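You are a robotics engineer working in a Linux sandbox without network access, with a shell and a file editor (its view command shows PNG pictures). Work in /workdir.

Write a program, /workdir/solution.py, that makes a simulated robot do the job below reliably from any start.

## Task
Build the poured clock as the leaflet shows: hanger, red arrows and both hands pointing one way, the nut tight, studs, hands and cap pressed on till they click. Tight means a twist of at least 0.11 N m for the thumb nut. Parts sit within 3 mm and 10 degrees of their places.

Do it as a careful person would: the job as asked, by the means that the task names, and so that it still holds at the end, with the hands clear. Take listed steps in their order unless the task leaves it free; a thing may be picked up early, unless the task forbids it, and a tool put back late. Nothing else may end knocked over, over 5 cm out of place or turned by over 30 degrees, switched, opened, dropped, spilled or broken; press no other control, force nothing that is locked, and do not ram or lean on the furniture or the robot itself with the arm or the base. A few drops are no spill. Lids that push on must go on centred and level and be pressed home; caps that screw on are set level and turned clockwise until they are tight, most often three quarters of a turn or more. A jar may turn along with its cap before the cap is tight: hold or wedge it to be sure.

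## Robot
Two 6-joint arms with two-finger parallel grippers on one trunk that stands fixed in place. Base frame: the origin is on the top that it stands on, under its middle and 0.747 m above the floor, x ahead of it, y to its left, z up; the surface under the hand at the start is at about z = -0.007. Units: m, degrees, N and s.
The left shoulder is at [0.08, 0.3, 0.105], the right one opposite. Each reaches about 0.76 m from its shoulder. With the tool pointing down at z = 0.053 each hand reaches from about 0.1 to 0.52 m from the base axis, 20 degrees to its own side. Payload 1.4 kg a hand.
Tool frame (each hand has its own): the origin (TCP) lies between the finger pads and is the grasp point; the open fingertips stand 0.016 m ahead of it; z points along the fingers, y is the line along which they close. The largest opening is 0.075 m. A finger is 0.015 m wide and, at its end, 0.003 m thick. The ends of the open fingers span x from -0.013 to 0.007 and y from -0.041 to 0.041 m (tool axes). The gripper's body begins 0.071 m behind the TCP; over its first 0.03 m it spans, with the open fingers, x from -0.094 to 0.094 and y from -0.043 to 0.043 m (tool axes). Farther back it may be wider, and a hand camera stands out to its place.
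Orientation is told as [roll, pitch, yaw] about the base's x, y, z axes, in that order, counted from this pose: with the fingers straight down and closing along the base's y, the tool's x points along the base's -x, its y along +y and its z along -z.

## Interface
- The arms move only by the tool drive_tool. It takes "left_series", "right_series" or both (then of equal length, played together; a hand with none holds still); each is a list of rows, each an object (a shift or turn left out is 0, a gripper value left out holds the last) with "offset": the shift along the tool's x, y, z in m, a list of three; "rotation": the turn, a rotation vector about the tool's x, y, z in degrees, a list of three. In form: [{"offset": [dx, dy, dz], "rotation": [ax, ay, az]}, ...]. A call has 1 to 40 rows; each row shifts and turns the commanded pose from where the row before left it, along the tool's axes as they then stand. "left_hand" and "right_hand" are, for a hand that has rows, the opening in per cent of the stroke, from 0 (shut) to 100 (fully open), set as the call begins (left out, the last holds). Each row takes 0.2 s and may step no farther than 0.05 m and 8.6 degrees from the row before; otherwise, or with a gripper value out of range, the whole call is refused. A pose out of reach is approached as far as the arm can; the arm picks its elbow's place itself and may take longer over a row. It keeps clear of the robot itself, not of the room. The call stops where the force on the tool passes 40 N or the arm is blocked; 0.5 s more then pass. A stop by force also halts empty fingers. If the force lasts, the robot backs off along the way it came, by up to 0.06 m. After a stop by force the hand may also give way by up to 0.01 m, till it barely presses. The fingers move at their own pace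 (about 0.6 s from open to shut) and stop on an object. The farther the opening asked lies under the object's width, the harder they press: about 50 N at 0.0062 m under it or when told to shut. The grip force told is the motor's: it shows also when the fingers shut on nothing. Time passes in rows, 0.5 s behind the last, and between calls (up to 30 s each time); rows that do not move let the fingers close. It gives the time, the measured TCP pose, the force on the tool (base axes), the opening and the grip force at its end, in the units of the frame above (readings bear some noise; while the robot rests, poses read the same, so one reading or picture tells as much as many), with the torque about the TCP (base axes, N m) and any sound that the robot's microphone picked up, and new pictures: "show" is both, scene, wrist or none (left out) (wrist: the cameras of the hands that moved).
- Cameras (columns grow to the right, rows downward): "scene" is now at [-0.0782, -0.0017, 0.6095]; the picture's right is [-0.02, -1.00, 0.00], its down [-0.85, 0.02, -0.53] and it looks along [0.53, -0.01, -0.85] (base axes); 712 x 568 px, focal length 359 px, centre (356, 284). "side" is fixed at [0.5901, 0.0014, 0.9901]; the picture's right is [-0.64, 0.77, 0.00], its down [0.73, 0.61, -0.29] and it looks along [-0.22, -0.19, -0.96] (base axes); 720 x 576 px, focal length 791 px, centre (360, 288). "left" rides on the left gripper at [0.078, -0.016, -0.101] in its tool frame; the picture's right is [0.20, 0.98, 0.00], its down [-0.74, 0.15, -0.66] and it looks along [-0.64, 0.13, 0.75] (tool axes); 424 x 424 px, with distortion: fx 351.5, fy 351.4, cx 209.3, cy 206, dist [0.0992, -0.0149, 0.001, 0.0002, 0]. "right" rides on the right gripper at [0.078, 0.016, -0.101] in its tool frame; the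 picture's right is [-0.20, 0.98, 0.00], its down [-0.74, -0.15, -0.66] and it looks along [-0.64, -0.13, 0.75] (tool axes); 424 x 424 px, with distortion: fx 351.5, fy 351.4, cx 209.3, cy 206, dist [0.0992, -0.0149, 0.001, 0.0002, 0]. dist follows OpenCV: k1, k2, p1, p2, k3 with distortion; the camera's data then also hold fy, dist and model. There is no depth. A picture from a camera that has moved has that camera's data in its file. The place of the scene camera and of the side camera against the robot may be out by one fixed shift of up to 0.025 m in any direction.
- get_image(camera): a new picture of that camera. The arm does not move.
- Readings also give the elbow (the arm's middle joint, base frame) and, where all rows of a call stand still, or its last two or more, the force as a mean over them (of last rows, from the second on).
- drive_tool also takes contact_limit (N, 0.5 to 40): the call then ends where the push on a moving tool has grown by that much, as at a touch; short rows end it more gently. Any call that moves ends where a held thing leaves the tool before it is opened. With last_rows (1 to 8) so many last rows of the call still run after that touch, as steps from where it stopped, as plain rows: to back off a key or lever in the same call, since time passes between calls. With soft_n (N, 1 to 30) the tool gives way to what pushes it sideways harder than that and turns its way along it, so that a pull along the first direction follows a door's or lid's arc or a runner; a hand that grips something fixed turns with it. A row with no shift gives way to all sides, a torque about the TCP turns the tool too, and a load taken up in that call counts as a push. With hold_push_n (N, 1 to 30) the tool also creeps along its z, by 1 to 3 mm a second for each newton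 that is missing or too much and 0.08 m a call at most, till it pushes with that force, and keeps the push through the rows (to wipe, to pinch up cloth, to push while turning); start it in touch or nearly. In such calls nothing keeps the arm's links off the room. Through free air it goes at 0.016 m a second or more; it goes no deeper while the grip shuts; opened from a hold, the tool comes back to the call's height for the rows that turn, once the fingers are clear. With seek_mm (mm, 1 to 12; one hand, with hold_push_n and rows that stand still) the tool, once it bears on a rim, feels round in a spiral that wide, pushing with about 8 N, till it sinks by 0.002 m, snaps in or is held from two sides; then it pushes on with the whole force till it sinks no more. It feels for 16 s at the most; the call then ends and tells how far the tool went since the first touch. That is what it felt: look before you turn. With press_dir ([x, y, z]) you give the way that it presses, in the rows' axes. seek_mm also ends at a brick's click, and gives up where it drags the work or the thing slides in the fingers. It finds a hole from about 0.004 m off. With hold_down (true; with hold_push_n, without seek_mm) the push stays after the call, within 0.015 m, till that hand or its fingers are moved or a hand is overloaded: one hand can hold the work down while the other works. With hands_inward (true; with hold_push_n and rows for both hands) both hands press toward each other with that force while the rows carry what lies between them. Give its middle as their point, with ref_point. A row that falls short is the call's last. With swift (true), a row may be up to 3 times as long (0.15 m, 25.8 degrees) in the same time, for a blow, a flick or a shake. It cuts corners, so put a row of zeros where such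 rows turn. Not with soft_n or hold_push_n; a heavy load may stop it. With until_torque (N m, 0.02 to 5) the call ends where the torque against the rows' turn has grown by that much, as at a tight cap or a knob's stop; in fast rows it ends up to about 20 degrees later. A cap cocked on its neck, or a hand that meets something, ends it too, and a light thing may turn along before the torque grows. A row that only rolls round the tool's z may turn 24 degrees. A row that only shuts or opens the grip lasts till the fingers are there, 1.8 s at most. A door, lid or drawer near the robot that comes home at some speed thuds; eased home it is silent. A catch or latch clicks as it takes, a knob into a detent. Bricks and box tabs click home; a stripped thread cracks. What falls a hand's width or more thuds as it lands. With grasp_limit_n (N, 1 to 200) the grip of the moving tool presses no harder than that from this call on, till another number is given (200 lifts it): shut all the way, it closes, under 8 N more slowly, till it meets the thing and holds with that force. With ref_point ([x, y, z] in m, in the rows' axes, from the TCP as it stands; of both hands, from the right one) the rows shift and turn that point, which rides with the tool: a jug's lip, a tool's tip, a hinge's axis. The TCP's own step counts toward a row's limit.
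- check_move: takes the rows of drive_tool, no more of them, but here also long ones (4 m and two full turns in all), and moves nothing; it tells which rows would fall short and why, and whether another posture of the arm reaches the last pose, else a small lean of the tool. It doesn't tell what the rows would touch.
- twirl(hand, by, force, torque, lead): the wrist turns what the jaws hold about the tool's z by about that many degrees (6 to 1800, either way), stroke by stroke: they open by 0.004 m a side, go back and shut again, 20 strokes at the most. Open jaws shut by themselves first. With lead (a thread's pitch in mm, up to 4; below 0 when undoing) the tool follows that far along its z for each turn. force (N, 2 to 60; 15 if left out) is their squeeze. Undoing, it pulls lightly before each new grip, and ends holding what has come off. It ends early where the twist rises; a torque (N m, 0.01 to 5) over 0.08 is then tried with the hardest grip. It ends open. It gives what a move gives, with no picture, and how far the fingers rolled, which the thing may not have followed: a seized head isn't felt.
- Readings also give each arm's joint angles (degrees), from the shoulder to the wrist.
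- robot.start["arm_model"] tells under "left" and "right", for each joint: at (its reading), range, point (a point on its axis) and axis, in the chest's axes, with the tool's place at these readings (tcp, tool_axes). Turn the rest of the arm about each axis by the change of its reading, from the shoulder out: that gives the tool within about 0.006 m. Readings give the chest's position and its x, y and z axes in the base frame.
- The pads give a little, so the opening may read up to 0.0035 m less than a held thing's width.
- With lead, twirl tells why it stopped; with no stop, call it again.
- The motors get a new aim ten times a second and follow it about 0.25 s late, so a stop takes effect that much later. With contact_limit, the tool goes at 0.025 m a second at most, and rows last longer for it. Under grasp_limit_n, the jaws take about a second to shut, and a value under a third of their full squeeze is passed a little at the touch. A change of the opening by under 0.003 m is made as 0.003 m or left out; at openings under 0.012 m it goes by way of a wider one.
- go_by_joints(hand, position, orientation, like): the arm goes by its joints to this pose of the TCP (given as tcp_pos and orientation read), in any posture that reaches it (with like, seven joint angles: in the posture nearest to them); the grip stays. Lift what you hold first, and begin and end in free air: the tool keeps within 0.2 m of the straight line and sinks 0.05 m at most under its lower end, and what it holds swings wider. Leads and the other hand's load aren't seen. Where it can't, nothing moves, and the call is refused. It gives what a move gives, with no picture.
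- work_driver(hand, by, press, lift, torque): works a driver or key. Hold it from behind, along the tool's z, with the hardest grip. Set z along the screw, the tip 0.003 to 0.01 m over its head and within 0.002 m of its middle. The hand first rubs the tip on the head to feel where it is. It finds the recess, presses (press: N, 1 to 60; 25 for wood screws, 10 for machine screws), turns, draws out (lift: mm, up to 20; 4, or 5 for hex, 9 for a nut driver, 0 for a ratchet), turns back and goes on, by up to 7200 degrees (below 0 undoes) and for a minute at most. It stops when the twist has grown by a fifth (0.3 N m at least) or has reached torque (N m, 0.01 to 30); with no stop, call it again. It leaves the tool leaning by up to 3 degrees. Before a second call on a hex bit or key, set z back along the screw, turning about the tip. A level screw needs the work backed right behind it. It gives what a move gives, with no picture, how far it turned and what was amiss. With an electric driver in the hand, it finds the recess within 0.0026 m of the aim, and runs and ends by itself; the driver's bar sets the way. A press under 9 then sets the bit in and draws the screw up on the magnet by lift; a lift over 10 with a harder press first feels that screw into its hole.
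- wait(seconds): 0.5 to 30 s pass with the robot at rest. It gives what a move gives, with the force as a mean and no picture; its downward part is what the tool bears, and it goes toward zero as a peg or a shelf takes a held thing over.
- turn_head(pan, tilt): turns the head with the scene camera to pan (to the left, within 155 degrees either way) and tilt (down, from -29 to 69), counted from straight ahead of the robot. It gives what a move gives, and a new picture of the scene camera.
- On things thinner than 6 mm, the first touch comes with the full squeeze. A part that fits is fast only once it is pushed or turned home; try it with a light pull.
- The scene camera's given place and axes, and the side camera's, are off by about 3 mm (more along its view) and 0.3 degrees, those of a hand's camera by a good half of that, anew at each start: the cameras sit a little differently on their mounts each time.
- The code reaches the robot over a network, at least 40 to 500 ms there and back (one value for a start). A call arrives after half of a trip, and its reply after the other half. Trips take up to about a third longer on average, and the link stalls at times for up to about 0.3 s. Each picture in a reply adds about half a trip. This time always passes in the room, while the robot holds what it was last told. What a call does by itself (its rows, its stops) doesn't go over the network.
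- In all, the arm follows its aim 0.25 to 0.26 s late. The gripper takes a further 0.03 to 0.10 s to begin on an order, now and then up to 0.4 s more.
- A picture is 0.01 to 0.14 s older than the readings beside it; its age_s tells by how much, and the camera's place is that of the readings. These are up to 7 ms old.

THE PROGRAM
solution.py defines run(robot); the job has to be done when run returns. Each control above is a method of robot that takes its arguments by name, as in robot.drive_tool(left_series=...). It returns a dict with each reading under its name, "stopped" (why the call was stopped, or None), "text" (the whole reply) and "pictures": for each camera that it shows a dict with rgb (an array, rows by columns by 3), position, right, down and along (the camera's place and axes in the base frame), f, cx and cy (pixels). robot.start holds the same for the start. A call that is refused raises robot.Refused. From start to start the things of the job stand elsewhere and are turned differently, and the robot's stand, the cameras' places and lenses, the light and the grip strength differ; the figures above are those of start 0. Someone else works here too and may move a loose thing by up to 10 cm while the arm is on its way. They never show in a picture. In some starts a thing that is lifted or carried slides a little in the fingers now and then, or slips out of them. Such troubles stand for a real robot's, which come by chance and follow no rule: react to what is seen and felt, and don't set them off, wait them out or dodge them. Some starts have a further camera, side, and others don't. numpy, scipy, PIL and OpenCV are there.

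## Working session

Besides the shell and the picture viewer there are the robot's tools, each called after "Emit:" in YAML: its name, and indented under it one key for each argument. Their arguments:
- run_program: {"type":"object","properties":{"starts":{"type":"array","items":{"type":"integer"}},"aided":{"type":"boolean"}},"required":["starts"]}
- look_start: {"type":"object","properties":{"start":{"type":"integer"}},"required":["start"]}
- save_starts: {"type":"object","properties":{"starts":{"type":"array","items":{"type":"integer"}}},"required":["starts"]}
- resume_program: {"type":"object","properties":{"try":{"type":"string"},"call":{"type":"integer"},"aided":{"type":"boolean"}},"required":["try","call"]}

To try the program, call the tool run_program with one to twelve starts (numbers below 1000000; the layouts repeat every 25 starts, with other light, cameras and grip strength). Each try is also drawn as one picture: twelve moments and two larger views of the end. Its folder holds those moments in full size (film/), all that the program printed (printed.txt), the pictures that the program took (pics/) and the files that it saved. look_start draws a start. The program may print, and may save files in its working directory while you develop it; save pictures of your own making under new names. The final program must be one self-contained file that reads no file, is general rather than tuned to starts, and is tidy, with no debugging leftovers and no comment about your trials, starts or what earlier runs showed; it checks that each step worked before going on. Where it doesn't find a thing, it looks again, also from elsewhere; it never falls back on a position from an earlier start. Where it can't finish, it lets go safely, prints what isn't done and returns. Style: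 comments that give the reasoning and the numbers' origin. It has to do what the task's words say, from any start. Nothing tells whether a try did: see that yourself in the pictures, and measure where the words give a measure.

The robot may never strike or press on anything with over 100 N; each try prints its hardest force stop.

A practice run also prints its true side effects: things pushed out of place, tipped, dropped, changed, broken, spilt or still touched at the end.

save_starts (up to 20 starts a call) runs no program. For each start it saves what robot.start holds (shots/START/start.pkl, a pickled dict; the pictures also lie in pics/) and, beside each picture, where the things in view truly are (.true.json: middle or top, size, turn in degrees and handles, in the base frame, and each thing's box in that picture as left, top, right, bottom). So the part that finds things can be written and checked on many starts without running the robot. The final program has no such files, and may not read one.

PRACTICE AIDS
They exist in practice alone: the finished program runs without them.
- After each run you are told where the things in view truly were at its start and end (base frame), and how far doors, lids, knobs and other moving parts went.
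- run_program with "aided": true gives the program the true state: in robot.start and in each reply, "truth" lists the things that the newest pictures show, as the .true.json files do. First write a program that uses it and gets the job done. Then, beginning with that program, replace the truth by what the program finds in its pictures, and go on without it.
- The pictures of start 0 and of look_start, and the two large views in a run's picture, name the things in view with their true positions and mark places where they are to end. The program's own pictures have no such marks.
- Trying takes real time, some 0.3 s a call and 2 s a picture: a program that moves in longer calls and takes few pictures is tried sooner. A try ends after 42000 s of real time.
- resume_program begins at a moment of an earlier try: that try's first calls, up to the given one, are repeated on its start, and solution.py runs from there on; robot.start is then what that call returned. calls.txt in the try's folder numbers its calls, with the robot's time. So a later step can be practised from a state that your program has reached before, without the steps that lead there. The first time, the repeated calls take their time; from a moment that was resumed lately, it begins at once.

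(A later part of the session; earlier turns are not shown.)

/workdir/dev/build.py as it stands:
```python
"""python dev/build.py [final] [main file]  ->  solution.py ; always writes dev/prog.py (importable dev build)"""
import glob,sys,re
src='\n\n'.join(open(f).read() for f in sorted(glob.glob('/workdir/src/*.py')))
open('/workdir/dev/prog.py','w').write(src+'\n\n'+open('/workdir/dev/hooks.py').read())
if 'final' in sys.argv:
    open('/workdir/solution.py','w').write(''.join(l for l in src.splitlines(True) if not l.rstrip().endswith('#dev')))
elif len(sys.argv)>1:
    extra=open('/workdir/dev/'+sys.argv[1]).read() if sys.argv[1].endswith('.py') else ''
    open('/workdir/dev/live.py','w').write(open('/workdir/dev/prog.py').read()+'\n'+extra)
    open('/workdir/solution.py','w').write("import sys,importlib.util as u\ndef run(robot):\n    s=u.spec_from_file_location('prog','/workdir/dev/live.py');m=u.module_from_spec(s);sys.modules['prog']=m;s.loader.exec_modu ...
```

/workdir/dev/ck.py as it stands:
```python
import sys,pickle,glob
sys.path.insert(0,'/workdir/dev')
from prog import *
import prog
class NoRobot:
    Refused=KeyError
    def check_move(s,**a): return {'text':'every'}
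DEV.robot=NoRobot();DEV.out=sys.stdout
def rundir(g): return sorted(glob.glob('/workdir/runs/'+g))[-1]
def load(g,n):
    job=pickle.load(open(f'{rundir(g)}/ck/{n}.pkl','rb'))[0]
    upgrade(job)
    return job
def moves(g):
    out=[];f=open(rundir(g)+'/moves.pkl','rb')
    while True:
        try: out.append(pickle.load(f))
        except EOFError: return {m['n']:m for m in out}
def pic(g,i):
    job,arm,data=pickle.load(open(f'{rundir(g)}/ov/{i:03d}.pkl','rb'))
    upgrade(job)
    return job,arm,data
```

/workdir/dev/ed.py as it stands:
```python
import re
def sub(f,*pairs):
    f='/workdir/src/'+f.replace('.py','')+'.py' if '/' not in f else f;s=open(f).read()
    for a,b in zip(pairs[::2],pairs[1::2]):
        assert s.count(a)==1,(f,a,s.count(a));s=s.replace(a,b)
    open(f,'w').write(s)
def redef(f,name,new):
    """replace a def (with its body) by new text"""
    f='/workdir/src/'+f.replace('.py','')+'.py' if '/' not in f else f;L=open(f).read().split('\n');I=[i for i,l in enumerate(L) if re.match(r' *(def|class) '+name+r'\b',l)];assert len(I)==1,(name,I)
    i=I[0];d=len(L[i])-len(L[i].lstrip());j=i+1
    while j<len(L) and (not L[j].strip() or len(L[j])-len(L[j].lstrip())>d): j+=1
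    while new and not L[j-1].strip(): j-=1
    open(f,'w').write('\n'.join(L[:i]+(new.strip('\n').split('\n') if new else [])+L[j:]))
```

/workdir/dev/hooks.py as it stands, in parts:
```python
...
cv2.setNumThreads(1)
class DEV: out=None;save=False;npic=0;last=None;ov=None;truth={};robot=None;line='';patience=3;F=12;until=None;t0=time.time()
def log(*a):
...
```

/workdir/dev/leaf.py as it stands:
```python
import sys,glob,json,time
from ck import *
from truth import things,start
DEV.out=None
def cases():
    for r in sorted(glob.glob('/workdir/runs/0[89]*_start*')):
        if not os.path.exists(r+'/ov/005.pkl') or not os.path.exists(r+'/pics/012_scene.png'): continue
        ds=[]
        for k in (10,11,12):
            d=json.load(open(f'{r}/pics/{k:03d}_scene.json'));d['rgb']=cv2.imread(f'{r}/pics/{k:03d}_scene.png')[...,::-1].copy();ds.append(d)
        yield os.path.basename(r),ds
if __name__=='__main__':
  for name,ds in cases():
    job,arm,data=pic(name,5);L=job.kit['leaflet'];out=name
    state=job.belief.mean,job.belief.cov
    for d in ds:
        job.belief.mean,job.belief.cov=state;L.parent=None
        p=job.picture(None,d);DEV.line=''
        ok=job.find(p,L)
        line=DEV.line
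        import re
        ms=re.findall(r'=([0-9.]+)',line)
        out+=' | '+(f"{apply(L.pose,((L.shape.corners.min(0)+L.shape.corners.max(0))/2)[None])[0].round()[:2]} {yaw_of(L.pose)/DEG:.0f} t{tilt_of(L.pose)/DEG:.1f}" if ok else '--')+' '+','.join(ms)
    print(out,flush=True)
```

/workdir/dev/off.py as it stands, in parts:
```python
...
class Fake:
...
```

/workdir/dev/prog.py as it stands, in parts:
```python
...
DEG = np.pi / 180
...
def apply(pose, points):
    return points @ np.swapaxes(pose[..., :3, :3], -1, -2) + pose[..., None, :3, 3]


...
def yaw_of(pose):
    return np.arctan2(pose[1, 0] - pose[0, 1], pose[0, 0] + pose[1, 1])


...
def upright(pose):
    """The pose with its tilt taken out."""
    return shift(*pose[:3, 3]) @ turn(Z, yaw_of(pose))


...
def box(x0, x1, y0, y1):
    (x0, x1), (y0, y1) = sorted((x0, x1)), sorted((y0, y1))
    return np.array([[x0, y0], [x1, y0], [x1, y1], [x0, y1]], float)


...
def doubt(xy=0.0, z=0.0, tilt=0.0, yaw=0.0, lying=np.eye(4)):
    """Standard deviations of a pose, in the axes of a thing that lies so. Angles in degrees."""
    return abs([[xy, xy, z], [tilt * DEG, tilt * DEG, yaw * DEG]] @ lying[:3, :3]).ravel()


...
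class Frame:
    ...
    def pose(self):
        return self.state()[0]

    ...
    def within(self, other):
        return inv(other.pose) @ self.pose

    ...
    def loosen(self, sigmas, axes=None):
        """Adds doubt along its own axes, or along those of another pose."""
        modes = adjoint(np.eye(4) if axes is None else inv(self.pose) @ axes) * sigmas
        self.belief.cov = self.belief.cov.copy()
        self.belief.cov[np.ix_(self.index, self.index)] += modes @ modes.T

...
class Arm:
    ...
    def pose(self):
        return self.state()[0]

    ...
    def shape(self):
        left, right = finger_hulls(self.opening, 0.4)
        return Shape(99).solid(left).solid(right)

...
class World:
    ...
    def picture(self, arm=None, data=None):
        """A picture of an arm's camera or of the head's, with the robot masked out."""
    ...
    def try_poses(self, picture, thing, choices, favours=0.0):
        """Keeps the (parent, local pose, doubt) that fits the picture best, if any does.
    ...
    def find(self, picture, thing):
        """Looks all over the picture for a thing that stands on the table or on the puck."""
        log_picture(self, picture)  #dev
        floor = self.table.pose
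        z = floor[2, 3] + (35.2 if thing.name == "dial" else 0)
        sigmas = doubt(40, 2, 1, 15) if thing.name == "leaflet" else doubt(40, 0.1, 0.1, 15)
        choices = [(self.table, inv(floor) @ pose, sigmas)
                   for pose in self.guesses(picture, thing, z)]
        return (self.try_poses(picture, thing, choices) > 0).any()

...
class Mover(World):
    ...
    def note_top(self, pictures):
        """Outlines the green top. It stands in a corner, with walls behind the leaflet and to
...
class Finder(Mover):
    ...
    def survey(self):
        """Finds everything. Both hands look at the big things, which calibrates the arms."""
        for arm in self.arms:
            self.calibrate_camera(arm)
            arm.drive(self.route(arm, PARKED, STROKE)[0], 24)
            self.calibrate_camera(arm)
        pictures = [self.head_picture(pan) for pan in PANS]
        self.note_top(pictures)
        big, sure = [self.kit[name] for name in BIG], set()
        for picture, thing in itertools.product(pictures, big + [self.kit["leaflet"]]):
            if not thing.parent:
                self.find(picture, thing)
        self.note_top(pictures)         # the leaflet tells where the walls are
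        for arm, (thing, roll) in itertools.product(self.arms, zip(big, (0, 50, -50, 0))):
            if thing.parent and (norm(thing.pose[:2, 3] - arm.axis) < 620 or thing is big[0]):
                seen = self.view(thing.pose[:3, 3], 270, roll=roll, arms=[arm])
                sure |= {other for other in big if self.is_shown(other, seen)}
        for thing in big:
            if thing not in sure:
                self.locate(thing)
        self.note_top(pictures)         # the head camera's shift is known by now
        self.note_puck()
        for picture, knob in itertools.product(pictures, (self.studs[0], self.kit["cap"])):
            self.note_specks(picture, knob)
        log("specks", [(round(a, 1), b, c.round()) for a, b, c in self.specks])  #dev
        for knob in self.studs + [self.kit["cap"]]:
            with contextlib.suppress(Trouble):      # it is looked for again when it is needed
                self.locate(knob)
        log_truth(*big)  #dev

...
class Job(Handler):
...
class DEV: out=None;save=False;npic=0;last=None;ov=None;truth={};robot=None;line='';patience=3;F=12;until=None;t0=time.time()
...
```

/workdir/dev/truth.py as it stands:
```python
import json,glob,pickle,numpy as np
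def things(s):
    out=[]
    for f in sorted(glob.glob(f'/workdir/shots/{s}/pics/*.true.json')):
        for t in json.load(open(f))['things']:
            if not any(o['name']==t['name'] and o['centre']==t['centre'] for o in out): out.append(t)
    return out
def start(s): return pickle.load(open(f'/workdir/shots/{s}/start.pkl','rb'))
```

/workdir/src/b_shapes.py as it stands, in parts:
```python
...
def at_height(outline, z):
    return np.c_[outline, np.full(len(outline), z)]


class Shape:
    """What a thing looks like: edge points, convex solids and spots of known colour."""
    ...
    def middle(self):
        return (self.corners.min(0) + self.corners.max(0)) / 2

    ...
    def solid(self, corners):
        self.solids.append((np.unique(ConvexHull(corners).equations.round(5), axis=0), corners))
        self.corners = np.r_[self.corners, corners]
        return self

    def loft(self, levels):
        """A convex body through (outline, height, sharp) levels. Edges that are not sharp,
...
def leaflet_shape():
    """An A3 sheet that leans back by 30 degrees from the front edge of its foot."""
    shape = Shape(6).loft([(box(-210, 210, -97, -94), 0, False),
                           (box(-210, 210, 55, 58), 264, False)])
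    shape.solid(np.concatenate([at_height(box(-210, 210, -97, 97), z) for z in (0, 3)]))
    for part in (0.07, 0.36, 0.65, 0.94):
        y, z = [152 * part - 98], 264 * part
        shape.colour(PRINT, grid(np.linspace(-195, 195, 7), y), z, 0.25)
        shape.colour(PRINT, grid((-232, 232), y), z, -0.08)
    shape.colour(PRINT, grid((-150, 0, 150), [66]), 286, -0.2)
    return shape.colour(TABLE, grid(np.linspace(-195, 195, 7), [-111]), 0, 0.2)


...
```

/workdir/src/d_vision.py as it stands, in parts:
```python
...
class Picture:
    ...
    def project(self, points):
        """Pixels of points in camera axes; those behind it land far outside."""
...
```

View /workdir/v/a.png

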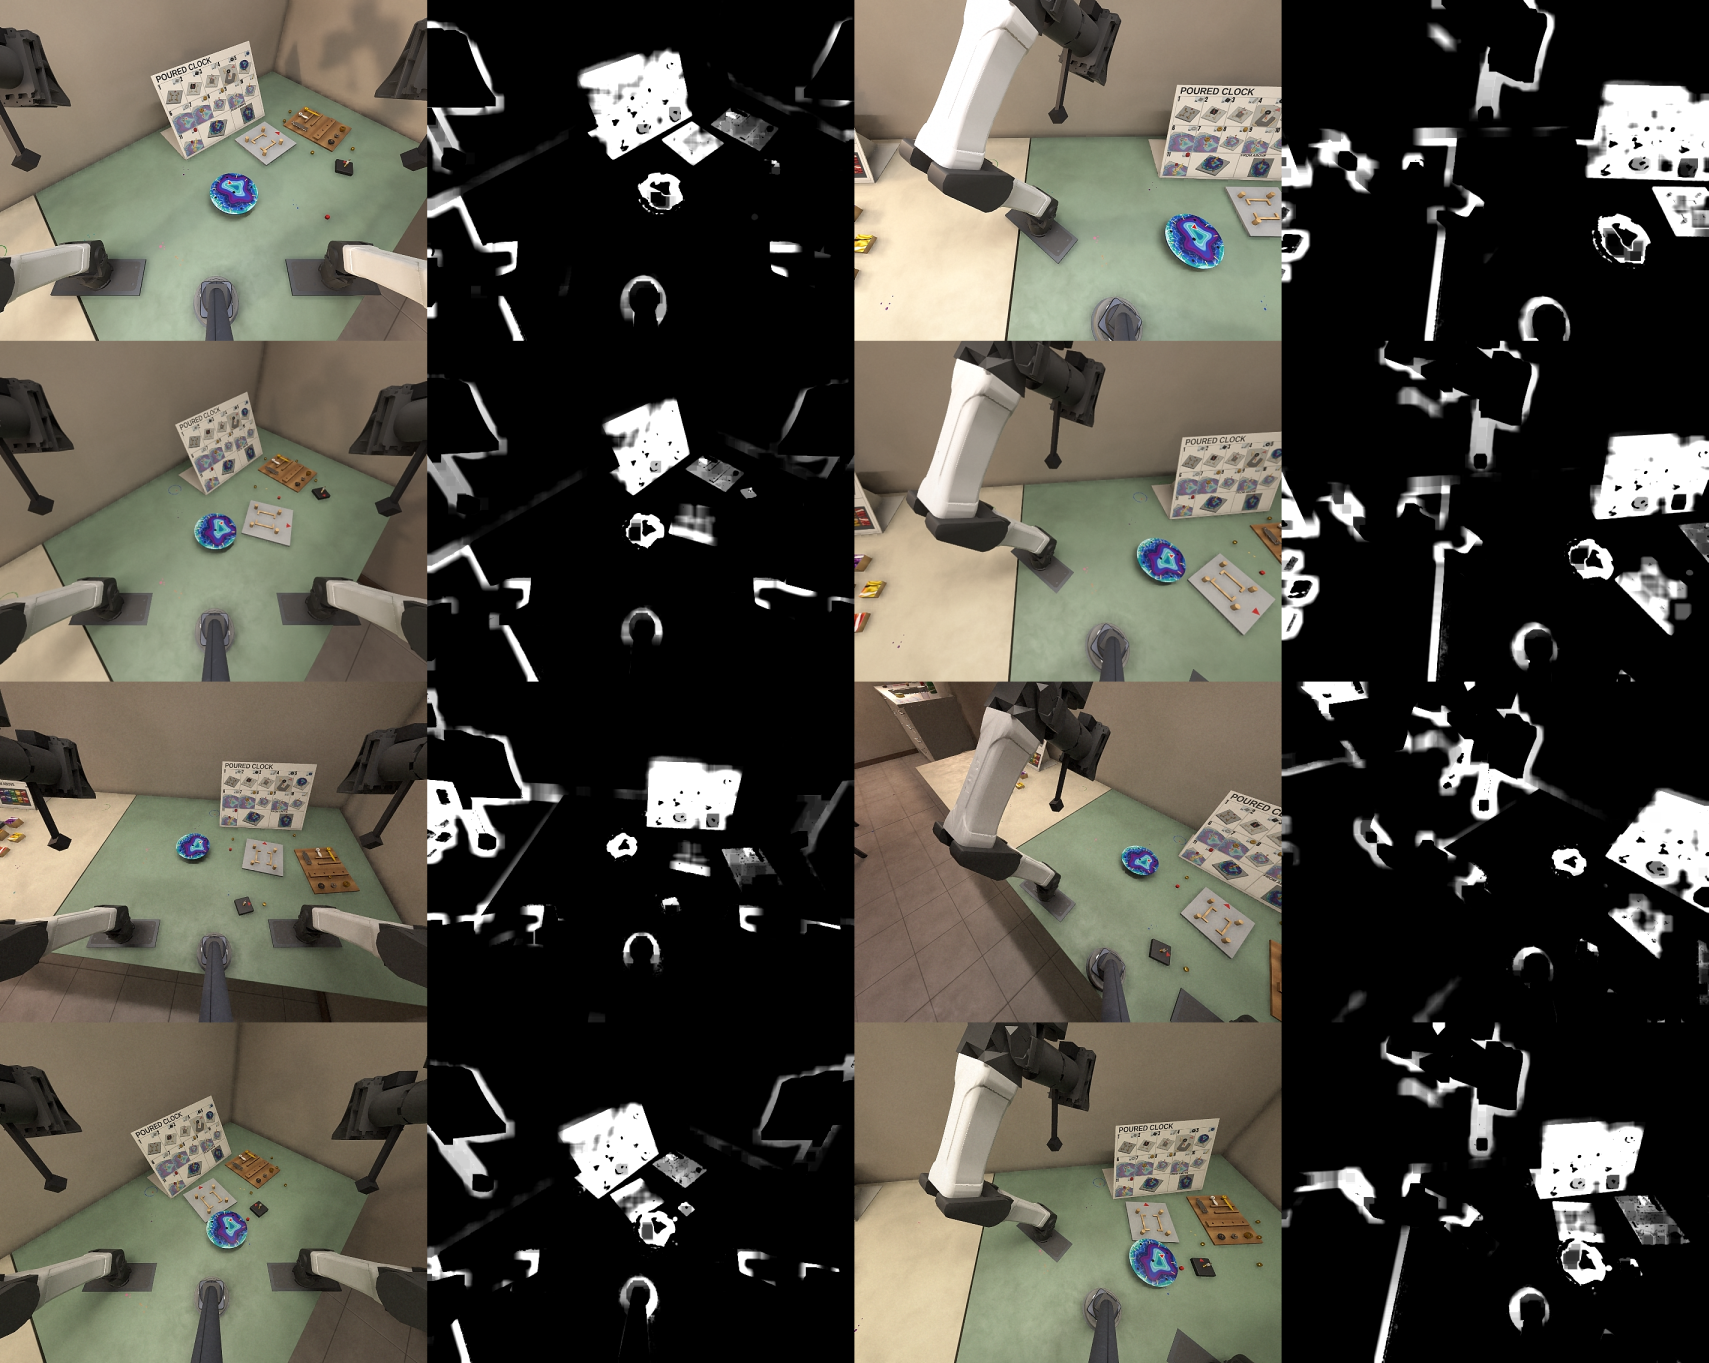

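```bash
cd /workdir/dev; ./E leaf.py; ./E <<'X'
from leaf import *
ims=[]
for name,ds in cases():
    if name[-3:] not in('148','152','127','126'): continue
    job,arm,data=pic(name,5);L=job.kit['leaflet']
    p=job.picture(None,ds[0]);job.find(p,L);print(DEV.line)
    c=(p.project(apply(L.within(p.camera),L.shape.middle[None]))[0]*2).astype(int)
    ims.append(cv2.resize(DEV.ov[c[1]-170:c[1]+170,c[0]-220:c[0]+220],None,fx=1.8,fy=1.8))
cv2.imwrite('/workdir/v/a.png',np.vstack([np.hstack(ims[k:k+2]) for k in range(0,4,2)]))
X
```

```text
088_start148 | [655. -94.] -92 t0.3 2.73 | [655. -83.] -92 t0.4 2.29 | [641. -88.] -92 t1.2 2.56,1.90
089_start125 | [581.   7.] -88 t0.1 2.76 | [581.  11.] -88 t0.2 2.65,2.03 | [583.  19.] -88 t0.4 2.50
089_start126 | [567. 144.] -84 t0.1 2.81 | [567. 142.] -84 t0.2 2.75 | -- 
089_start127 | [683. 130.] -84 t0.3 2.83 | [684. 130.] -84 t0.3 2.87 | [687.  72.] -84 t0.3 1.72
089_start128 | [558. 113.] -39 t0.9 2.92 | [558. 112.] -39 t0.8 2.86 | [568. 110.] -38 t0.2 2.68
089_start129 | [675.  -3.] -53 t0.8 2.89 | [675.  -2.] -52 t0.0 2.73 | [671.  -6.] -53 t0.6 2.50
089_start130 | [617.  22.] -91 t1.0 2.79 | [630.  29.] -93 t0.1 2.83 | [629.  20.] -93 t0.7 2.79
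089_start135 | [639. 109.] -90 t1.5 2.60 | [646. 116.] -92 t0.1 2.74 | -- 
089_start137 | [638. -58.] -99 t1.2 2.79 | [650. -53.] -102 t0.2 2.73 | [649. -60.] -102 t0.2 2.80
089_start138 | [706. -47.] -50 t0.8 2.89 | [708. -47.] -50 t0.7 2.84 | [695. -48.] -49 t0.3 2.82
089_start146 | [728. -47.] -45 t0.5 2.89 | [730. -45.] -45 t0.7 2.71 | [726. -48.] -45 t0.4 2.87
091_start131 | [ 661. -247.] -97 t1.2 2.79 | [ 671. -199.] -94 t0.0 2.12 | [ 662. -244.] -97 t1.3 2.79
091_start132 | [577. 194.] -89 t1.4 2.84 | [573. 194.] -92 t2.6 2.70 | -- 
091_start140 | [666. -18.] -40 t0.8 2.99,2.20 | [664. -14.] -40 t0.7 2.84,2.28 | [664. -22.] -40 t0.9 2.93
091_start145 | [680. 150.] -86 t1.2 2.81 | [687. 159.] -88 t0.1 2.88 | [690. 148.] -88 t0.2 2.38
091_start150 | [608. 120.] -45 t1.6 2.86,1.96 | [601. 117.] -44 t0.9 2.81 | [597. 117.] -44 t1.2 2.68
091_start152 | [655. 120.] -83 t0.9 2.73 | [666. 129.] -84 t0.2 2.81 | -- 
091_start153 | [553.  84.] -39 t0.6 2.93 | [556.  79.] -39 t0.7 2.83,2.15 | [557.  89.] -39 t1.4 2.49
091_start154 | [687.   5.] -53 t0.8 2.82 | [687.  10.] -52 t0.4 2.78 | [686.   4.] -53 t1.3 2.61
  leaf(240 0.95 0.8 m0.6)=2.73 leaf!(129 0.39 -0.9 m1.2) leaf!(133 0.43 0.6 m1.5) leaf!(131 0.33 0.6 m1.3)
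  leaf(243 0.97 0.8 m0.6)=2.81 leaf!(134 0.81 -1.0 m2.5) leaf!(203 0.32 0.6 m1.3) leaf!(200 0.28 0.6 m1.5)
  leaf(238 0.97 0.8 m1.1)=2.83 leaf!(137 0.74 -0.9 m2.6) leaf!(142 0.55 0.6 m1.6) leaf!(202 0.35 0.6 m0.8)
  leaf(239 0.87 0.8 m1.3)=2.73 leaf!(137 0.76 -0.8 m3.4) leaf!(133 0.53 0.6 m1.9) leaf!(134 0.58 -1.9 m0.7)
```

View /workdir/v/a.png

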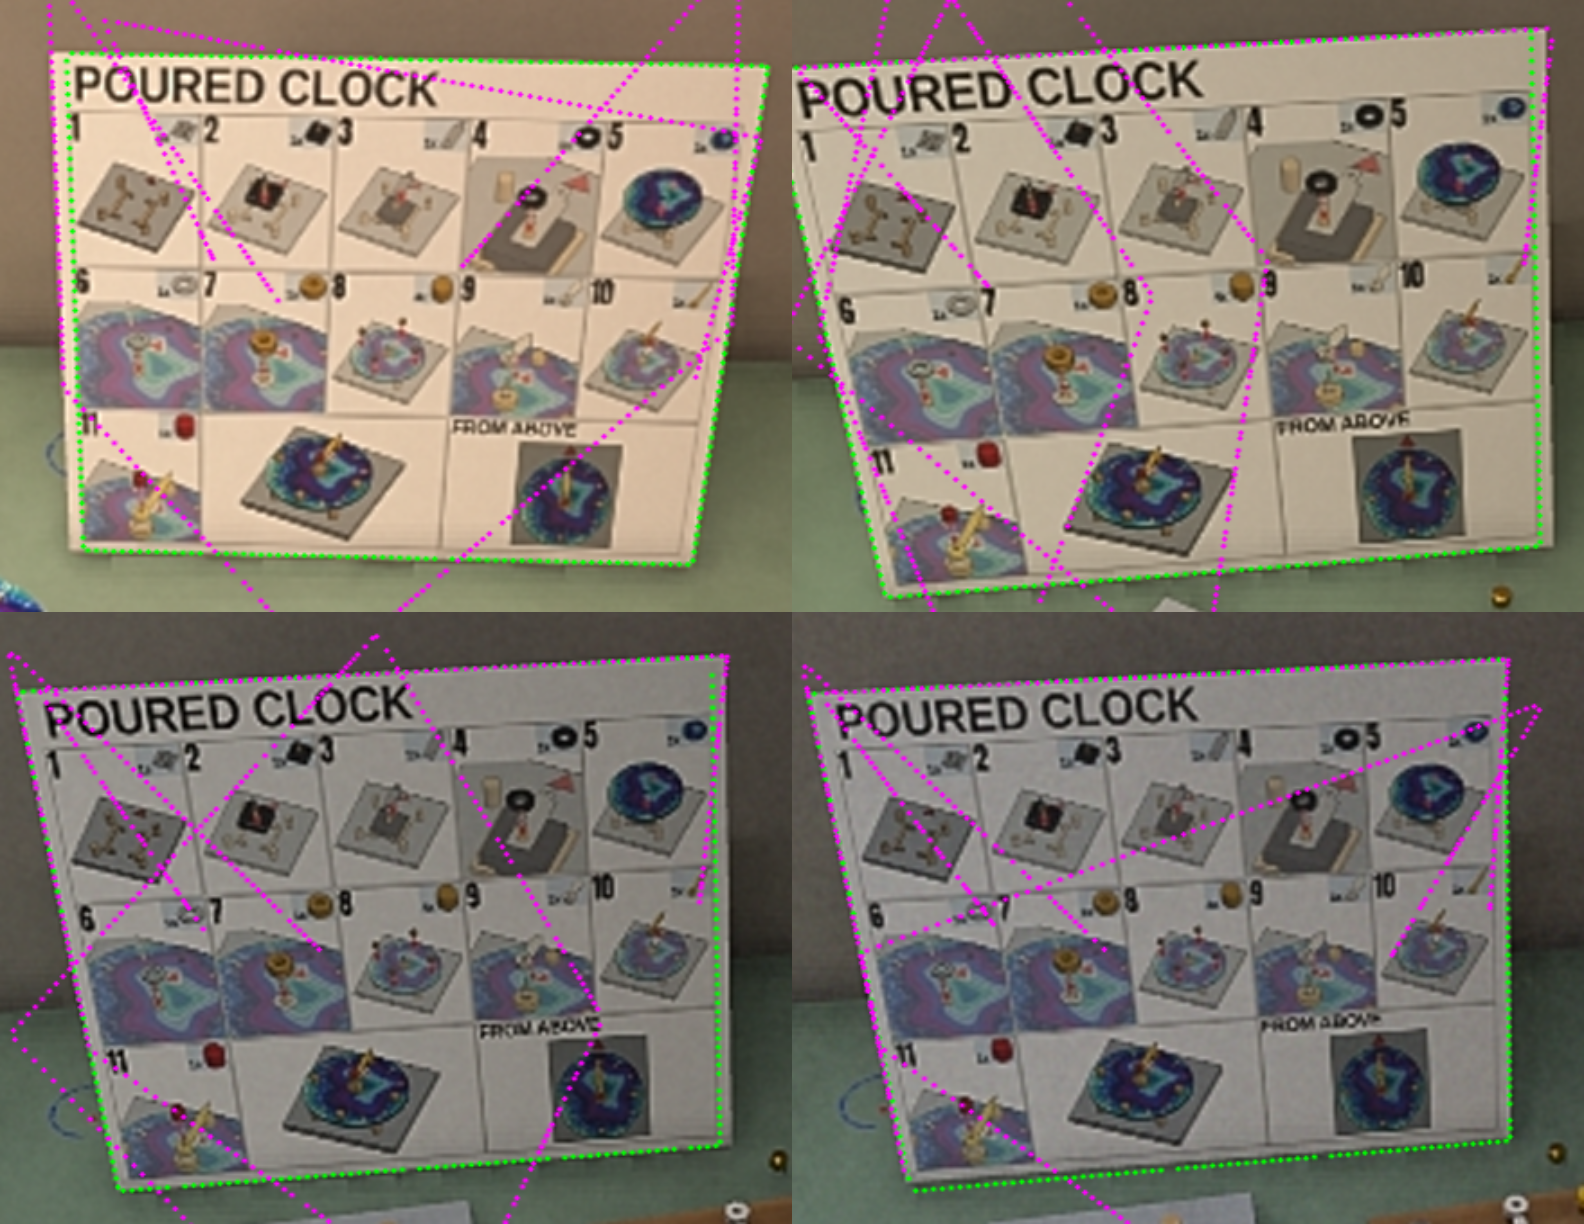

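```bash
cd /workdir/dev; ./E <<'X'
from leaf import *
cs=list(cases())
def mk(w,ty,tz,z0):
    s=Shape(6).loft([(box(-w,w,-97,-94),z0,False),(box(-w,w,ty,ty+3),tz,False)]);s.spots=SHAPES['leaflet'].spots;return s
J=[]
for name,ds in cs:
    job,arm,data=pic(name,5);J.append((job,[job.picture(None,d) for d in ds[:1]],job.belief.mean,job.belief.cov))
for par in [(214,55,264,0),(214,52,264,0),(214,55,266,0),(215,55,264,0),(213,55,264,0),(214,55,268,3),(214,52,268,0),(215,52,266,0),(216,55,264,0)]:
    out=[]
    for job,ps,m,c in J:
        L=job.kit['leaflet'];L.shape=mk(*par);L.parent=None;job.belief.mean,job.belief.cov=m,c
        if not job.find(ps[0],L): continue
        for it in range(3):
            L.loosen(doubt(5,3,3,1));me=job.fit(ps[0],L)
        P=L.within(job.table)
        out.append([me,*(Rotation.from_matrix((inv(upright(P))@P)[:3,:3]).as_rotvec()/DEG)[:2],P[2,3]])
    print(par,len(out),np.mean(out,0),np.std(out,0),flush=True)
X
```

```text
(214, 55, 264, 0) 19 [ 1.18 -0.01  0.    0.19] [0.   0.19 0.17 0.18]
(214, 52, 264, 0) 19 [ 1.18 -0.79  0.01  0.38] [0.   0.21 0.22 0.67]
(214, 55, 266, 0) 19 [ 1.17  0.36 -0.03 -0.09] [0.01 0.59 0.36 0.7 ]
(215, 55, 264, 0) 19 [ 1.18 -0.3   0.01  0.16] [0.   0.2  0.21 0.18]
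(213, 55, 264, 0) 19 [ 1.18  0.4  -0.02  0.07] [0.   0.48 0.32 0.72]
(214, 55, 268, 3) 19 [ 1.18  0.15 -0.01 -0.23] [0.   0.32 0.27 0.71]
(214, 52, 268, 0) 19 [ 1.17 -0.18 -0.04 -0.23] [0.01 0.69 0.4  0.67]
(215, 52, 266, 0) 19 [ 1.18 -0.89  0.01 -0.01] [0.   0.18 0.18 0.4 ]
(216, 55, 264, 0) 19 [ 1.18 -0.56 -0.02  0.05] [0.   0.4  0.43 0.5 ]
```

```bash
cd /workdir/dev; ./E <<'X'
from ed import *
sub('b_shapes','''(box(-210, 210, -97, -94), 0, False),
                           (box(-210, 210, 55, 58), 264, False)])
    shape.solid(np.concatenate([at_height(box(-210, 210, -97, 97), z) for z in (0, 3)]))''','''(box(-214, 214, -97, -94), 0, False),
                           (box(-214, 214, 55, 58), 264, False)])
    shape.solid(np.concatenate([at_height(box(-214, 214, -97, 97), z) for z in (0, 3)]))''',
'An A3 sheet that leans','An A3 sheet on a card that leans')
X
python build.py; ./E leaf.py; ./E <<'X'
from off import *
import os,re
res=[]
for n in sorted(map(int,os.listdir('/workdir/shots'))):
    try: j=Job(Fake(n))
    except Exception as e: continue
    T=[t for t in things(n) if t['name']=='leaflet']
    if not T: continue
    T=T[0]
    p=j.picture(None,j.robot.start['pictures']['scene']);j.note_top([p]);L=j.kit['leaflet'];DEV.line=''
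    ok=j.find(p,L);ms=re.findall(r'=([0-9.]+)',DEV.line)
    e=L.pose[:2,3]-np.array(T['centre'][:2])*1e3 if ok else None
    res.append((T['centre'][0],T['centre'][1],T['yaw']))
    if not ok or norm(e)>25 or abs(yaw_of(L.pose)/DEG-T['yaw'])>2: print(n,T['centre'],T['yaw'],ok,e,ms,flush=True)
res=np.array(res);print(len(res),res.min(0),res.max(0))
X
```

```text
088_start148 | [653. -89.] -92 t0.4 2.77 | [641. -88.] -92 t0.1 2.21 | [654. -89.] -92 t0.3 2.61
089_start125 | [581.  11.] -88 t0.2 2.81 | [581.   7.] -88 t0.3 2.72,2.05 | [583.  15.] -88 t0.4 2.53
089_start126 | [567. 140.] -84 t0.1 2.84 | [567. 138.] -84 t0.2 2.82 | -- 
089_start127 | [683. 126.] -84 t0.3 2.88 | [696. 133.] -87 t1.1 2.70 | [687.  76.] -84 t0.3 1.72
089_start128 | [563. 113.] -38 t0.2 2.90 | [561. 111.] -38 t0.1 2.86,1.97 | [563. 112.] -38 t0.2 2.62
089_start129 | [679.  -4.] -52 t0.1 2.88 | [677.  -5.] -52 t0.1 2.65 | [675.  -7.] -51 t0.4 2.55
089_start130 | [628.  24.] -93 t0.1 2.83 | [629.  25.] -93 t0.1 2.87 | [628.  24.] -92 t0.2 2.84
089_start135 | [647. 113.] -92 t0.3 2.74 | [653. 119.] -95 t1.2 2.71 | -- 
089_start137 | [648. -57.] -102 t0.2 2.86 | [649. -57.] -102 t0.3 2.77 | [650. -57.] -102 t0.2 2.85
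089_start138 | [710. -48.] -49 t0.2 2.89 | [711. -48.] -49 t0.1 2.85 | [708. -47.] -49 t0.2 2.88
089_start146 | [732. -48.] -44 t0.3 2.88 | [733. -43.] -43 t1.1 2.70 | [730. -49.] -44 t0.2 2.88
091_start131 | [ 668. -251.] -94 t0.2 2.85 | [ 672. -200.] -94 t0.1 2.08 | [ 670. -249.] -94 t0.1 2.86
091_start132 | [582. 197.] -92 t0.3 2.87 | [580. 197.] -92 t0.3 2.87 | -- 
091_start140 | [670. -18.] -39 t0.2 3.01,2.20,1.91 | [667. -15.] -39 t0.1 2.83,2.24 | [668. -23.] -39 t0.3 2.92
091_start145 | [690. 154.] -88 t0.3 2.91 | [687. 155.] -88 t0.2 2.91 | [690. 152.] -88 t0.2 2.37
091_start150 | [604. 116.] -43 t0.3 2.90,1.81 | [604. 116.] -43 t0.2 2.82,1.90 | [602. 116.] -43 t0.2 2.72
091_start152 | [667. 124.] -84 t0.1 2.87 | [666. 125.] -84 t0.3 2.87 | -- 
091_start153 | [558.  84.] -38 t0.2 2.91 | [560.  79.] -38 t0.3 2.85,2.18 | [561.  89.] -38 t0.1 2.55
091_start154 | [691.   4.] -52 t0.1 2.82 | [689.   6.] -52 t0.2 2.80 | [689.   3.] -52 t0.0 2.67
0 [0.591, 0.107, 0.126] -43.0 True [22.76 17.74] ['2.88']
7 [0.612, 0.135, 0.128] -92.0 True [24.53 -6.26] ['2.74']
9 [0.418, 0.397, 0.127] 9.0 False None []
16 [0.656, 0.161, 0.125] -89.0 True [125.64   0.51] ['2.05', '2.18']
17 [0.461, 0.382, 0.131] 4.0 False None []
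20 [0.578, 0.024, 0.131] -43.0 True [25.55 -7.3 ] ['2.89']
21 [0.629, 0.007, 0.132] -89.0 True [21.5  16.48] ['2.90']
23 [0.627, -0.086, 0.128] -92.0 True [25.49 -2.35] ['2.87']
26 [0.568, 0.141, 0.124] -84.0 False None []
34 [0.418, 0.397, 0.13] 9.0 False None []
59 [0.418, 0.397, 0.128] 9.0 False None []
67 [0.461, 0.382, 0.132] 4.0 False None []
109 [0.418, 0.397, 0.129] 9.0 False None []
1007 [0.561, 0.184, 0.126] -92.0 True [114.24  12.24] ['1.97', '2.28']
1009 [0.418, 0.397, 0.128] 9.0 False None []
1017 [0.461, 0.382, 0.132] 4.0 False None []
38 [  0.42  -0.09 -93.  ] [0.68 0.4  9.  ]
```

```bash
cd /workdir/dev; ./E <<'X'
from ed import *
sub('f_world','''        """Looks all over the picture for a thing that stands on the table or on the puck."""''','''        """Looks all over the picture for a thing that stands on the table or on the puck.
        Gives the merit."""''',
'return (self.try_poses(picture, thing, choices) > 0).any()','return self.try_poses(picture, thing, choices).max(initial=0)')
sub('h_search','''        for picture, thing in itertools.product(pictures, big + [self.kit["leaflet"]]):
            if not thing.parent:
                self.find(picture, thing)
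''','''        for picture, thing in itertools.product(pictures, big):
            if not thing.parent:
                self.find(picture, thing)
        leaflet = self.kit["leaflet"]   # no hand looks at it, so the best picture has to do
        self.find(max(pictures, key=lambda picture: self.find(picture, leaflet)), leaflet)
''')
X
sed -i 's/until=None/until="movement"/' hooks.py; python build.py run; cat ../src/k_job.py
```

```text
# ------------------------------------------------------------------ the job

class Job(Handler):
    def is_home(self, part):
        """Whether the part is down in its seat, which centres it, and is turned right within
        about half of what the task allows."""
        seat = self.seats(part)[0]
        error = inv(seat.local) @ part.within(seat.parent)
        if part.parent is not seat.parent or norm(error[:2, 3]) > 4:
            return False
        if part.name == "thumb nut":    # if its thread has caught, the clock would rise with it
            return True
        return (abs(error[Z, 3]) < 2 and tilt_of(error) < 6 * DEG
                and (part.name in ROUND + ("dial",) or abs(yaw_of(error)) < 4 * DEG))

    def points_wrong(self, part):
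        return part.name not in ROUND and abs(yaw_of(part.within(self.kit["holder"]))) > 10 * DEG

    def pick_up(self, part, seats):
        """Takes the part. Gives the stations of its way, or None if it has to be taken anew."""
        if abs(part.pose[Z, Z]) < 0.5:
            self.tell_ends(part)
        stations, cost, arm, grip = self.plan(part, seats)
        awkward = cost == np.inf or part.name != "dial" and abs(grip[Z, Y]) > ASKEW
        may_pull = part.parent is self.kit["board"] and not self.pulled
        if awkward and may_pull and (pull := self.plan_pull(part)):
            self.pull_board(*pull)
            return self.pick_up(part, seats)
        far = all(norm(part.middle[:2] - each.axis) > FAR - 100 * awkward for each in self.arms)
        if part.name in KNOBS and (far or cost == np.inf) and (scoop := self.plan_scoop(part)):
            (arm, grip), awkward = scoop, True
        elif cost == np.inf:
            raise Trouble(f"no hand can take the {part.name}")
        self.failed.append((arm, part.pose @ grip))
        (self.take_dial if part.name == "dial" else self.take)(part, arm, grip)
        self.failed.clear()
        log_truth(part), checkpoint(self, "held " + part.name)  #dev
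        return None if awkward else stations

    def carry(self, part, regrasp):
        """Brings the part to its seat, or one station nearer to it. With regrasp, a part that
        is in a hand already is set down first."""
        seats = self.seats(part)
        if isinstance(part.parent, Arm):
            stations = None if regrasp else seats
        else:
            stations = self.pick_up(part, seats)
        arm = part.parent
        station, local = self.choose_place(
            arm, stations or self.plan(part, seats, detour=True)[0][len(seats):])
        if not station:
            station, local = self.choose_place(arm, self.plan(part, seats, detour=True)[0])
        self.put(arm, station, local)
        if station.is_seat and part.name in PRESSED and part not in self.done:
            self.press_again(part, station)
        log_truth(part), checkpoint(self, "put " + part.name)  #dev

    def press_again(self, part, seat):
        """The grip in which the part came was too slanted or too deep to press it home."""
        _, cost, arm, grip = self.plan(part, [seat])
        if cost < np.inf:
            self.grasp(part, arm, raised(grip, 0.7))
            arm.clicked = False
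            self.press(arm)
        if part not in self.done:
            raise Trouble(f"the {part.name} did not click")
        self.let_go(arm, seat)

    def note_fall(self, arm):
        """A part that has left the fingers is first looked for right below them."""
        part, arm.held, movement = arm.held, None, self.kit["movement"]
        print(f"the {part.name} has left the fingers")
        pose, (parent, z) = upright(part.pose), self.support(part.pose[:3, 3], part)
        if part.name not in ("movement", "stud") and norm((pose - movement.pose)[:2, 3]) < 4:
            parent, z = movement, movement.pose[Z, 3] + SEATS[part.name][0] + 2.5   # on the shaft
        pose[Z, 3] = z
        part.put(parent, inv(parent.pose) @ pose, doubt(6, 0.3 + 2 * (parent is movement), 0.5, 10))

    def withdraw(self):
        """Gets the hands out of whatever they were doing."""
        for arm in self.arms:
            if arm.held and not self.holds(arm, arm.held):
                self.note_fall(arm)
            if not self.is_parked(arm):
                with contextlib.suppress(Stopped):
                    if not arm.held:
                        arm.set_opening(arm.opening + 12)
                        at_dial = norm(self.kit["dial"].middle - arm.pose[:3, 3]) < 100
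                        if at_dial and abs(arm.pose[Z, Y]) > 0.7:
                            self.back_out(arm)
                    self.rise(arm, 35)
                    arm.resync()
                if joint_room(arm.aim) < 6 * DEG:       # near its end a joint can hold the arm fast
                    arm.drive([np.clip(arm.aim, RANGES[0] + 10 * DEG, RANGES[1] - 10 * DEG)] * 3)
                    arm.resync()

    def mount(self, part):
        troubles = 0
        for _ in range(14):
            try:
                if self.unsure:
                    self.withdraw()
                    self.locate(self.kit["holder"])
                    if not isinstance(part.parent, Arm) and part not in self.done:
                        self.locate(part)
                    self.unsure = False
                if part in self.done:
                    return
                if part.name in PRESSED or not self.is_home(part):
                    self.carry(part, regrasp=troubles % 3 == 2)
                    continue
                if part.name == "dial":
                    self.align_dial(-2 * DEG)
                elif part.name == "thumb nut":
                    self.tighten()
                self.done.append(part)
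            except FAULTS as trouble:
                print(trouble)
                if not isinstance(trouble, Trouble): log(traceback.format_exc())  #dev
                log("TROUBLE", trouble)  #dev
                self.unsure, troubles = True, troubles + 1
                checkpoint(self, "trouble")  #dev
                if troubles > 6:
                    break
                if troubles > DEV.patience: break  #dev
        raise Trouble(f"the {part.name} could not be put in its place")

    def clear_hands(self):
        """Sets down what a hand still holds, and takes both hands out of the way."""
        for arm in self.arms:
            with contextlib.suppress(*FAULTS):
                self.withdraw()
                if part := arm.held:
                    self.put(arm, *self.choose_place(arm, self.rests(part, self.seats(part)[0])))
            with contextlib.suppress(*FAULTS):
                if arm.held:
                    self.withdraw()
                    self.lay_aside(arm)
            with contextlib.suppress(*FAULTS):
                self.park(arm)

    def build(self):
        parts = [thing for name in SEATS for thing in self.things if thing.name == name]
        try:
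            if self.kit["holder"].parent: self.survey = int  #dev
            for _ in range(3):
                try:
                    self.survey()
                    break
                except FAULTS as trouble:
                    print(trouble)
                    log("TROUBLE", traceback.format_exc())  #dev
                    self.withdraw()
            else:
                raise Trouble("the kit was not found")
            checkpoint(self, "surveyed")  #dev
            for part in parts:
                if part.name == DEV.until: break  #dev
                self.unsure |= not part.parent
                self.mount(part)
        except FAULTS as trouble:
            if not isinstance(trouble, Trouble): log(traceback.format_exc())  #dev
            print(f"Stopping: {trouble}.")
        self.clear_hands()
        left = [part.name for part in parts if part not in self.done or self.points_wrong(part)]
        print("Not done: " + ", ".join(left) if left else "The clock is built.")


def run(robot):
    Job(robot).build()
```

Emit:
run_program:
  starts: [150,109,67]
  aided: true

```text
start 150: the program ran to its end; ended at 122 s after 64 calls; force stops 0; side effects: none; picture: runs/092_start150/film.png
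truly, at the start (base frame, m): clock holder middle [0.371, 0.011, 0.015], turned -53.0 degrees; clock movement middle [0.315, -0.196, 0.027], turned -53.0 degrees; steel hanger middle [0.57, -0.124, 0.018], turned -48.0 degrees; rubber washer middle [0.467, -0.217, 0.018], turned -138.0 degrees; poured dial middle [0.213, -0.055, 0.036], turned -116.0 degrees; steel washer middle [0.5, -0.254, 0.018], turned -138.0 degrees; thumb nut middle [0.534, -0.291, 0.021], turned -138.0 degrees; hour stud middle [0.638, -0.319, 0.006], turned 139.0 degrees; hour stud middle [0.446, -0.341, 0.006], turned 168.0 degrees; hour stud middle [0.555, -0.325, 0.014], turned 13.0 degrees; hour stud middle [0.401, -0.176, 0.006], turned 38.0 degrees; hour hand middle [0.627, -0.16, 0.02], turned 132.0 degrees; minute hand middle [0.65, -0.207, 0.02], turned 132.0 degrees; red cap middle [0.269, -0.144, 0.005], turned -133.0 degrees; parts board middle [0.57, -0.205, 0.011], turned -48.0 degrees; wooden puck middle [0.213, -0.055, 0.016], turned -156.0 degrees
truly, at the end (base frame, m): clock holder middle [0.371, 0.011, 0.015], turned -53.0 degrees; clock movement middle [0.315, -0.196, 0.027], turned -53.0 degrees; steel hanger middle [0.57, -0.124, 0.018], turned -48.0 degrees; rubber washer middle [0.467, -0.217, 0.018], turned -138.0 degrees; poured dial middle [0.213, -0.055, 0.036], turned -116.0 degrees; steel washer middle [0.5, -0.254, 0.018], turned -138.0 degrees; thumb nut middle [0.534, -0.291, 0.021], turned -138.0 degrees; hour stud middle [0.638, -0.319, 0.006], turned 139.0 degrees; hour stud middle [0.446, -0.341, 0.006], turned 168.0 degrees; hour stud middle [0.555, -0.325, 0.014], turned 13.0 degrees; hour stud middle [0.401, -0.176, 0.006], turned 38.0 degrees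; hour hand middle [0.627, -0.16, 0.02], turned 132.0 degrees; minute hand middle [0.65, -0.207, 0.02], turned 132.0 degrees; red cap middle [0.269, -0.144, 0.005], turned -133.0 degrees; wooden puck middle [0.213, -0.055, 0.016], turned -156.0 degrees
Not done: movement, hanger, rubber washer, dial, steel washer, thumb nut, stud, stud, stud, stud, hour hand, minute hand, cap

start 109: the program ran to its end; ended at 142 s after 73 calls; force stops 0; side effects: none; picture: runs/092_start109/film.png
truly, at the start (base frame, m): clock holder middle [0.396, 0.152, 0.013], turned -81.0 degrees; clock movement middle [0.357, -0.009, 0.025], turned 31.0 degrees; steel hanger middle [0.589, 0.178, 0.015], turned 5.0 degrees; rubber washer middle [0.6, 0.039, 0.016], turned -85.0 degrees; poured dial middle [0.178, 0.102, 0.034], turned -10.0 degrees; steel washer middle [0.65, 0.044, 0.015], turned -85.0 degrees; thumb nut middle [0.7, 0.048, 0.018], turned -85.0 degrees; hour stud middle [0.767, 0.088, 0.003], turned 66.0 degrees; hour stud middle [0.78, 0.02, 0.003], turned -53.0 degrees; hour stud middle [0.546, 0.159, 0.003], turned -168.0 degrees; hour stud middle [0.739, -0.033, 0.003], turned 143.0 degrees; hour hand middle [0.652, 0.201, 0.017], turned -175.0 degrees; minute hand middle [0.703, 0.191, 0.017], turned -175.0 degrees; red cap middle [0.602, -0.04, 0.002], turned -101.0 degrees; leaflet middle [0.418, 0.397, 0.129], turned 9.0 degrees; wooden puck middle [0.178, 0.102, 0.014], turned -50.0 degrees
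truly, at the end (base frame, m): clock holder middle [0.396, 0.152, 0.013], turned -81.0 degrees; clock movement middle [0.357, -0.009, 0.025], turned 31.0 degrees; steel hanger middle [0.589, 0.178, 0.015], turned 5.0 degrees; rubber washer middle [0.6, 0.039, 0.016], turned -85.0 degrees; poured dial middle [0.178, 0.102, 0.034], turned -10.0 degrees; steel washer middle [0.65, 0.044, 0.015], turned -85.0 degrees; thumb nut middle [0.7, 0.048, 0.018], turned -85.0 degrees; hour stud middle [0.767, 0.088, 0.003], turned 66.0 degrees; hour stud middle [0.78, 0.02, 0.003], turned -53.0 degrees; hour stud middle [0.546, 0.159, 0.003], turned -168.0 degrees; hour stud middle [0.739, -0.033, 0.003], turned 143.0 degrees; hour hand middle [0.652, 0.201, 0.017], turned -175.0 degrees; minute hand middle [0.703, 0.191, 0.017], turned -175.0 degrees; red cap middle [0.53, -0.009, 0.002], turned -105.0 degrees; leaflet middle [0.418, 0.397, 0.129], turned 9.0 degrees; wooden puck middle [0.178, 0.102, 0.014], turned -50.0 degrees
Not done: movement, hanger, rubber washer, dial, steel washer, thumb nut, stud, stud, stud, stud, hour hand, minute hand, cap

start 67: the program ran to its end; ended at 119 s after 67 calls; force stops 0; side effects: none; picture: runs/092_start67/film.png
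truly, at the start (base frame, m): clock holder middle [0.499, 0.112, 0.015], turned -77.0 degrees; clock movement middle [0.527, -0.05, 0.027], turned 76.0 degrees; steel hanger middle [0.685, 0.218, 0.018], turned -1.0 degrees; rubber washer middle [0.682, 0.079, 0.018], turned -91.0 degrees; poured dial middle [0.24, 0.07, 0.036], turned -37.0 degrees; steel washer middle [0.732, 0.078, 0.018], turned -91.0 degrees; thumb nut middle [0.782, 0.076, 0.021], turned -91.0 degrees; hour stud middle [0.829, 0.169, 0.014], turned 27.0 degrees; hour stud middle [0.592, 0.264, 0.006], turned 58.0 degrees; hour stud middle [0.641, 0.065, 0.006], turned -31.0 degrees; hour stud middle [0.898, 0.125, 0.006], turned -31.0 degrees; hour hand middle [0.751, 0.234, 0.02], turned 179.0 degrees; minute hand middle [0.801, 0.219, 0.02], turned 179.0 degrees; red cap middle [0.655, -0.084, 0.005], turned -48.0 degrees; leaflet middle [0.461, 0.382, 0.132], turned 4.0 degrees; wooden puck middle [0.24, 0.07, 0.016], turned -77.0 degrees
truly, at the end (base frame, m): clock holder middle [0.412, 0.129, 0.015], turned -80.0 degrees; clock movement middle [0.527, -0.05, 0.027], turned 76.0 degrees; steel hanger middle [0.685, 0.218, 0.018], turned -1.0 degrees; rubber washer middle [0.682, 0.079, 0.018], turned -91.0 degrees; poured dial middle [0.24, 0.07, 0.036], turned -37.0 degrees; steel washer middle [0.732, 0.078, 0.018], turned -91.0 degrees; thumb nut middle [0.782, 0.076, 0.021], turned -91.0 degrees; hour stud middle [0.829, 0.169, 0.014], turned 27.0 degrees; hour stud middle [0.592, 0.264, 0.006], turned 58.0 degrees; hour stud middle [0.641, 0.065, 0.006], turned -31.0 degrees; hour stud middle [0.898, 0.125, 0.006], turned -31.0 degrees; hour hand middle [0.751, 0.234, 0.02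], turned 179.0 degrees; minute hand middle [0.801, 0.219, 0.02], turned 179.0 degrees; red cap middle [0.655, -0.084, 0.005], turned -48.0 degrees; leaflet middle [0.461, 0.382, 0.132], turned 4.0 degrees; wooden puck middle [0.24, 0.07, 0.016], turned -77.0 degrees
Not done: movement, hanger, rubber washer, dial, steel washer, thumb nut, stud, stud, stud, stud, hour hand, minute hand, cap
```

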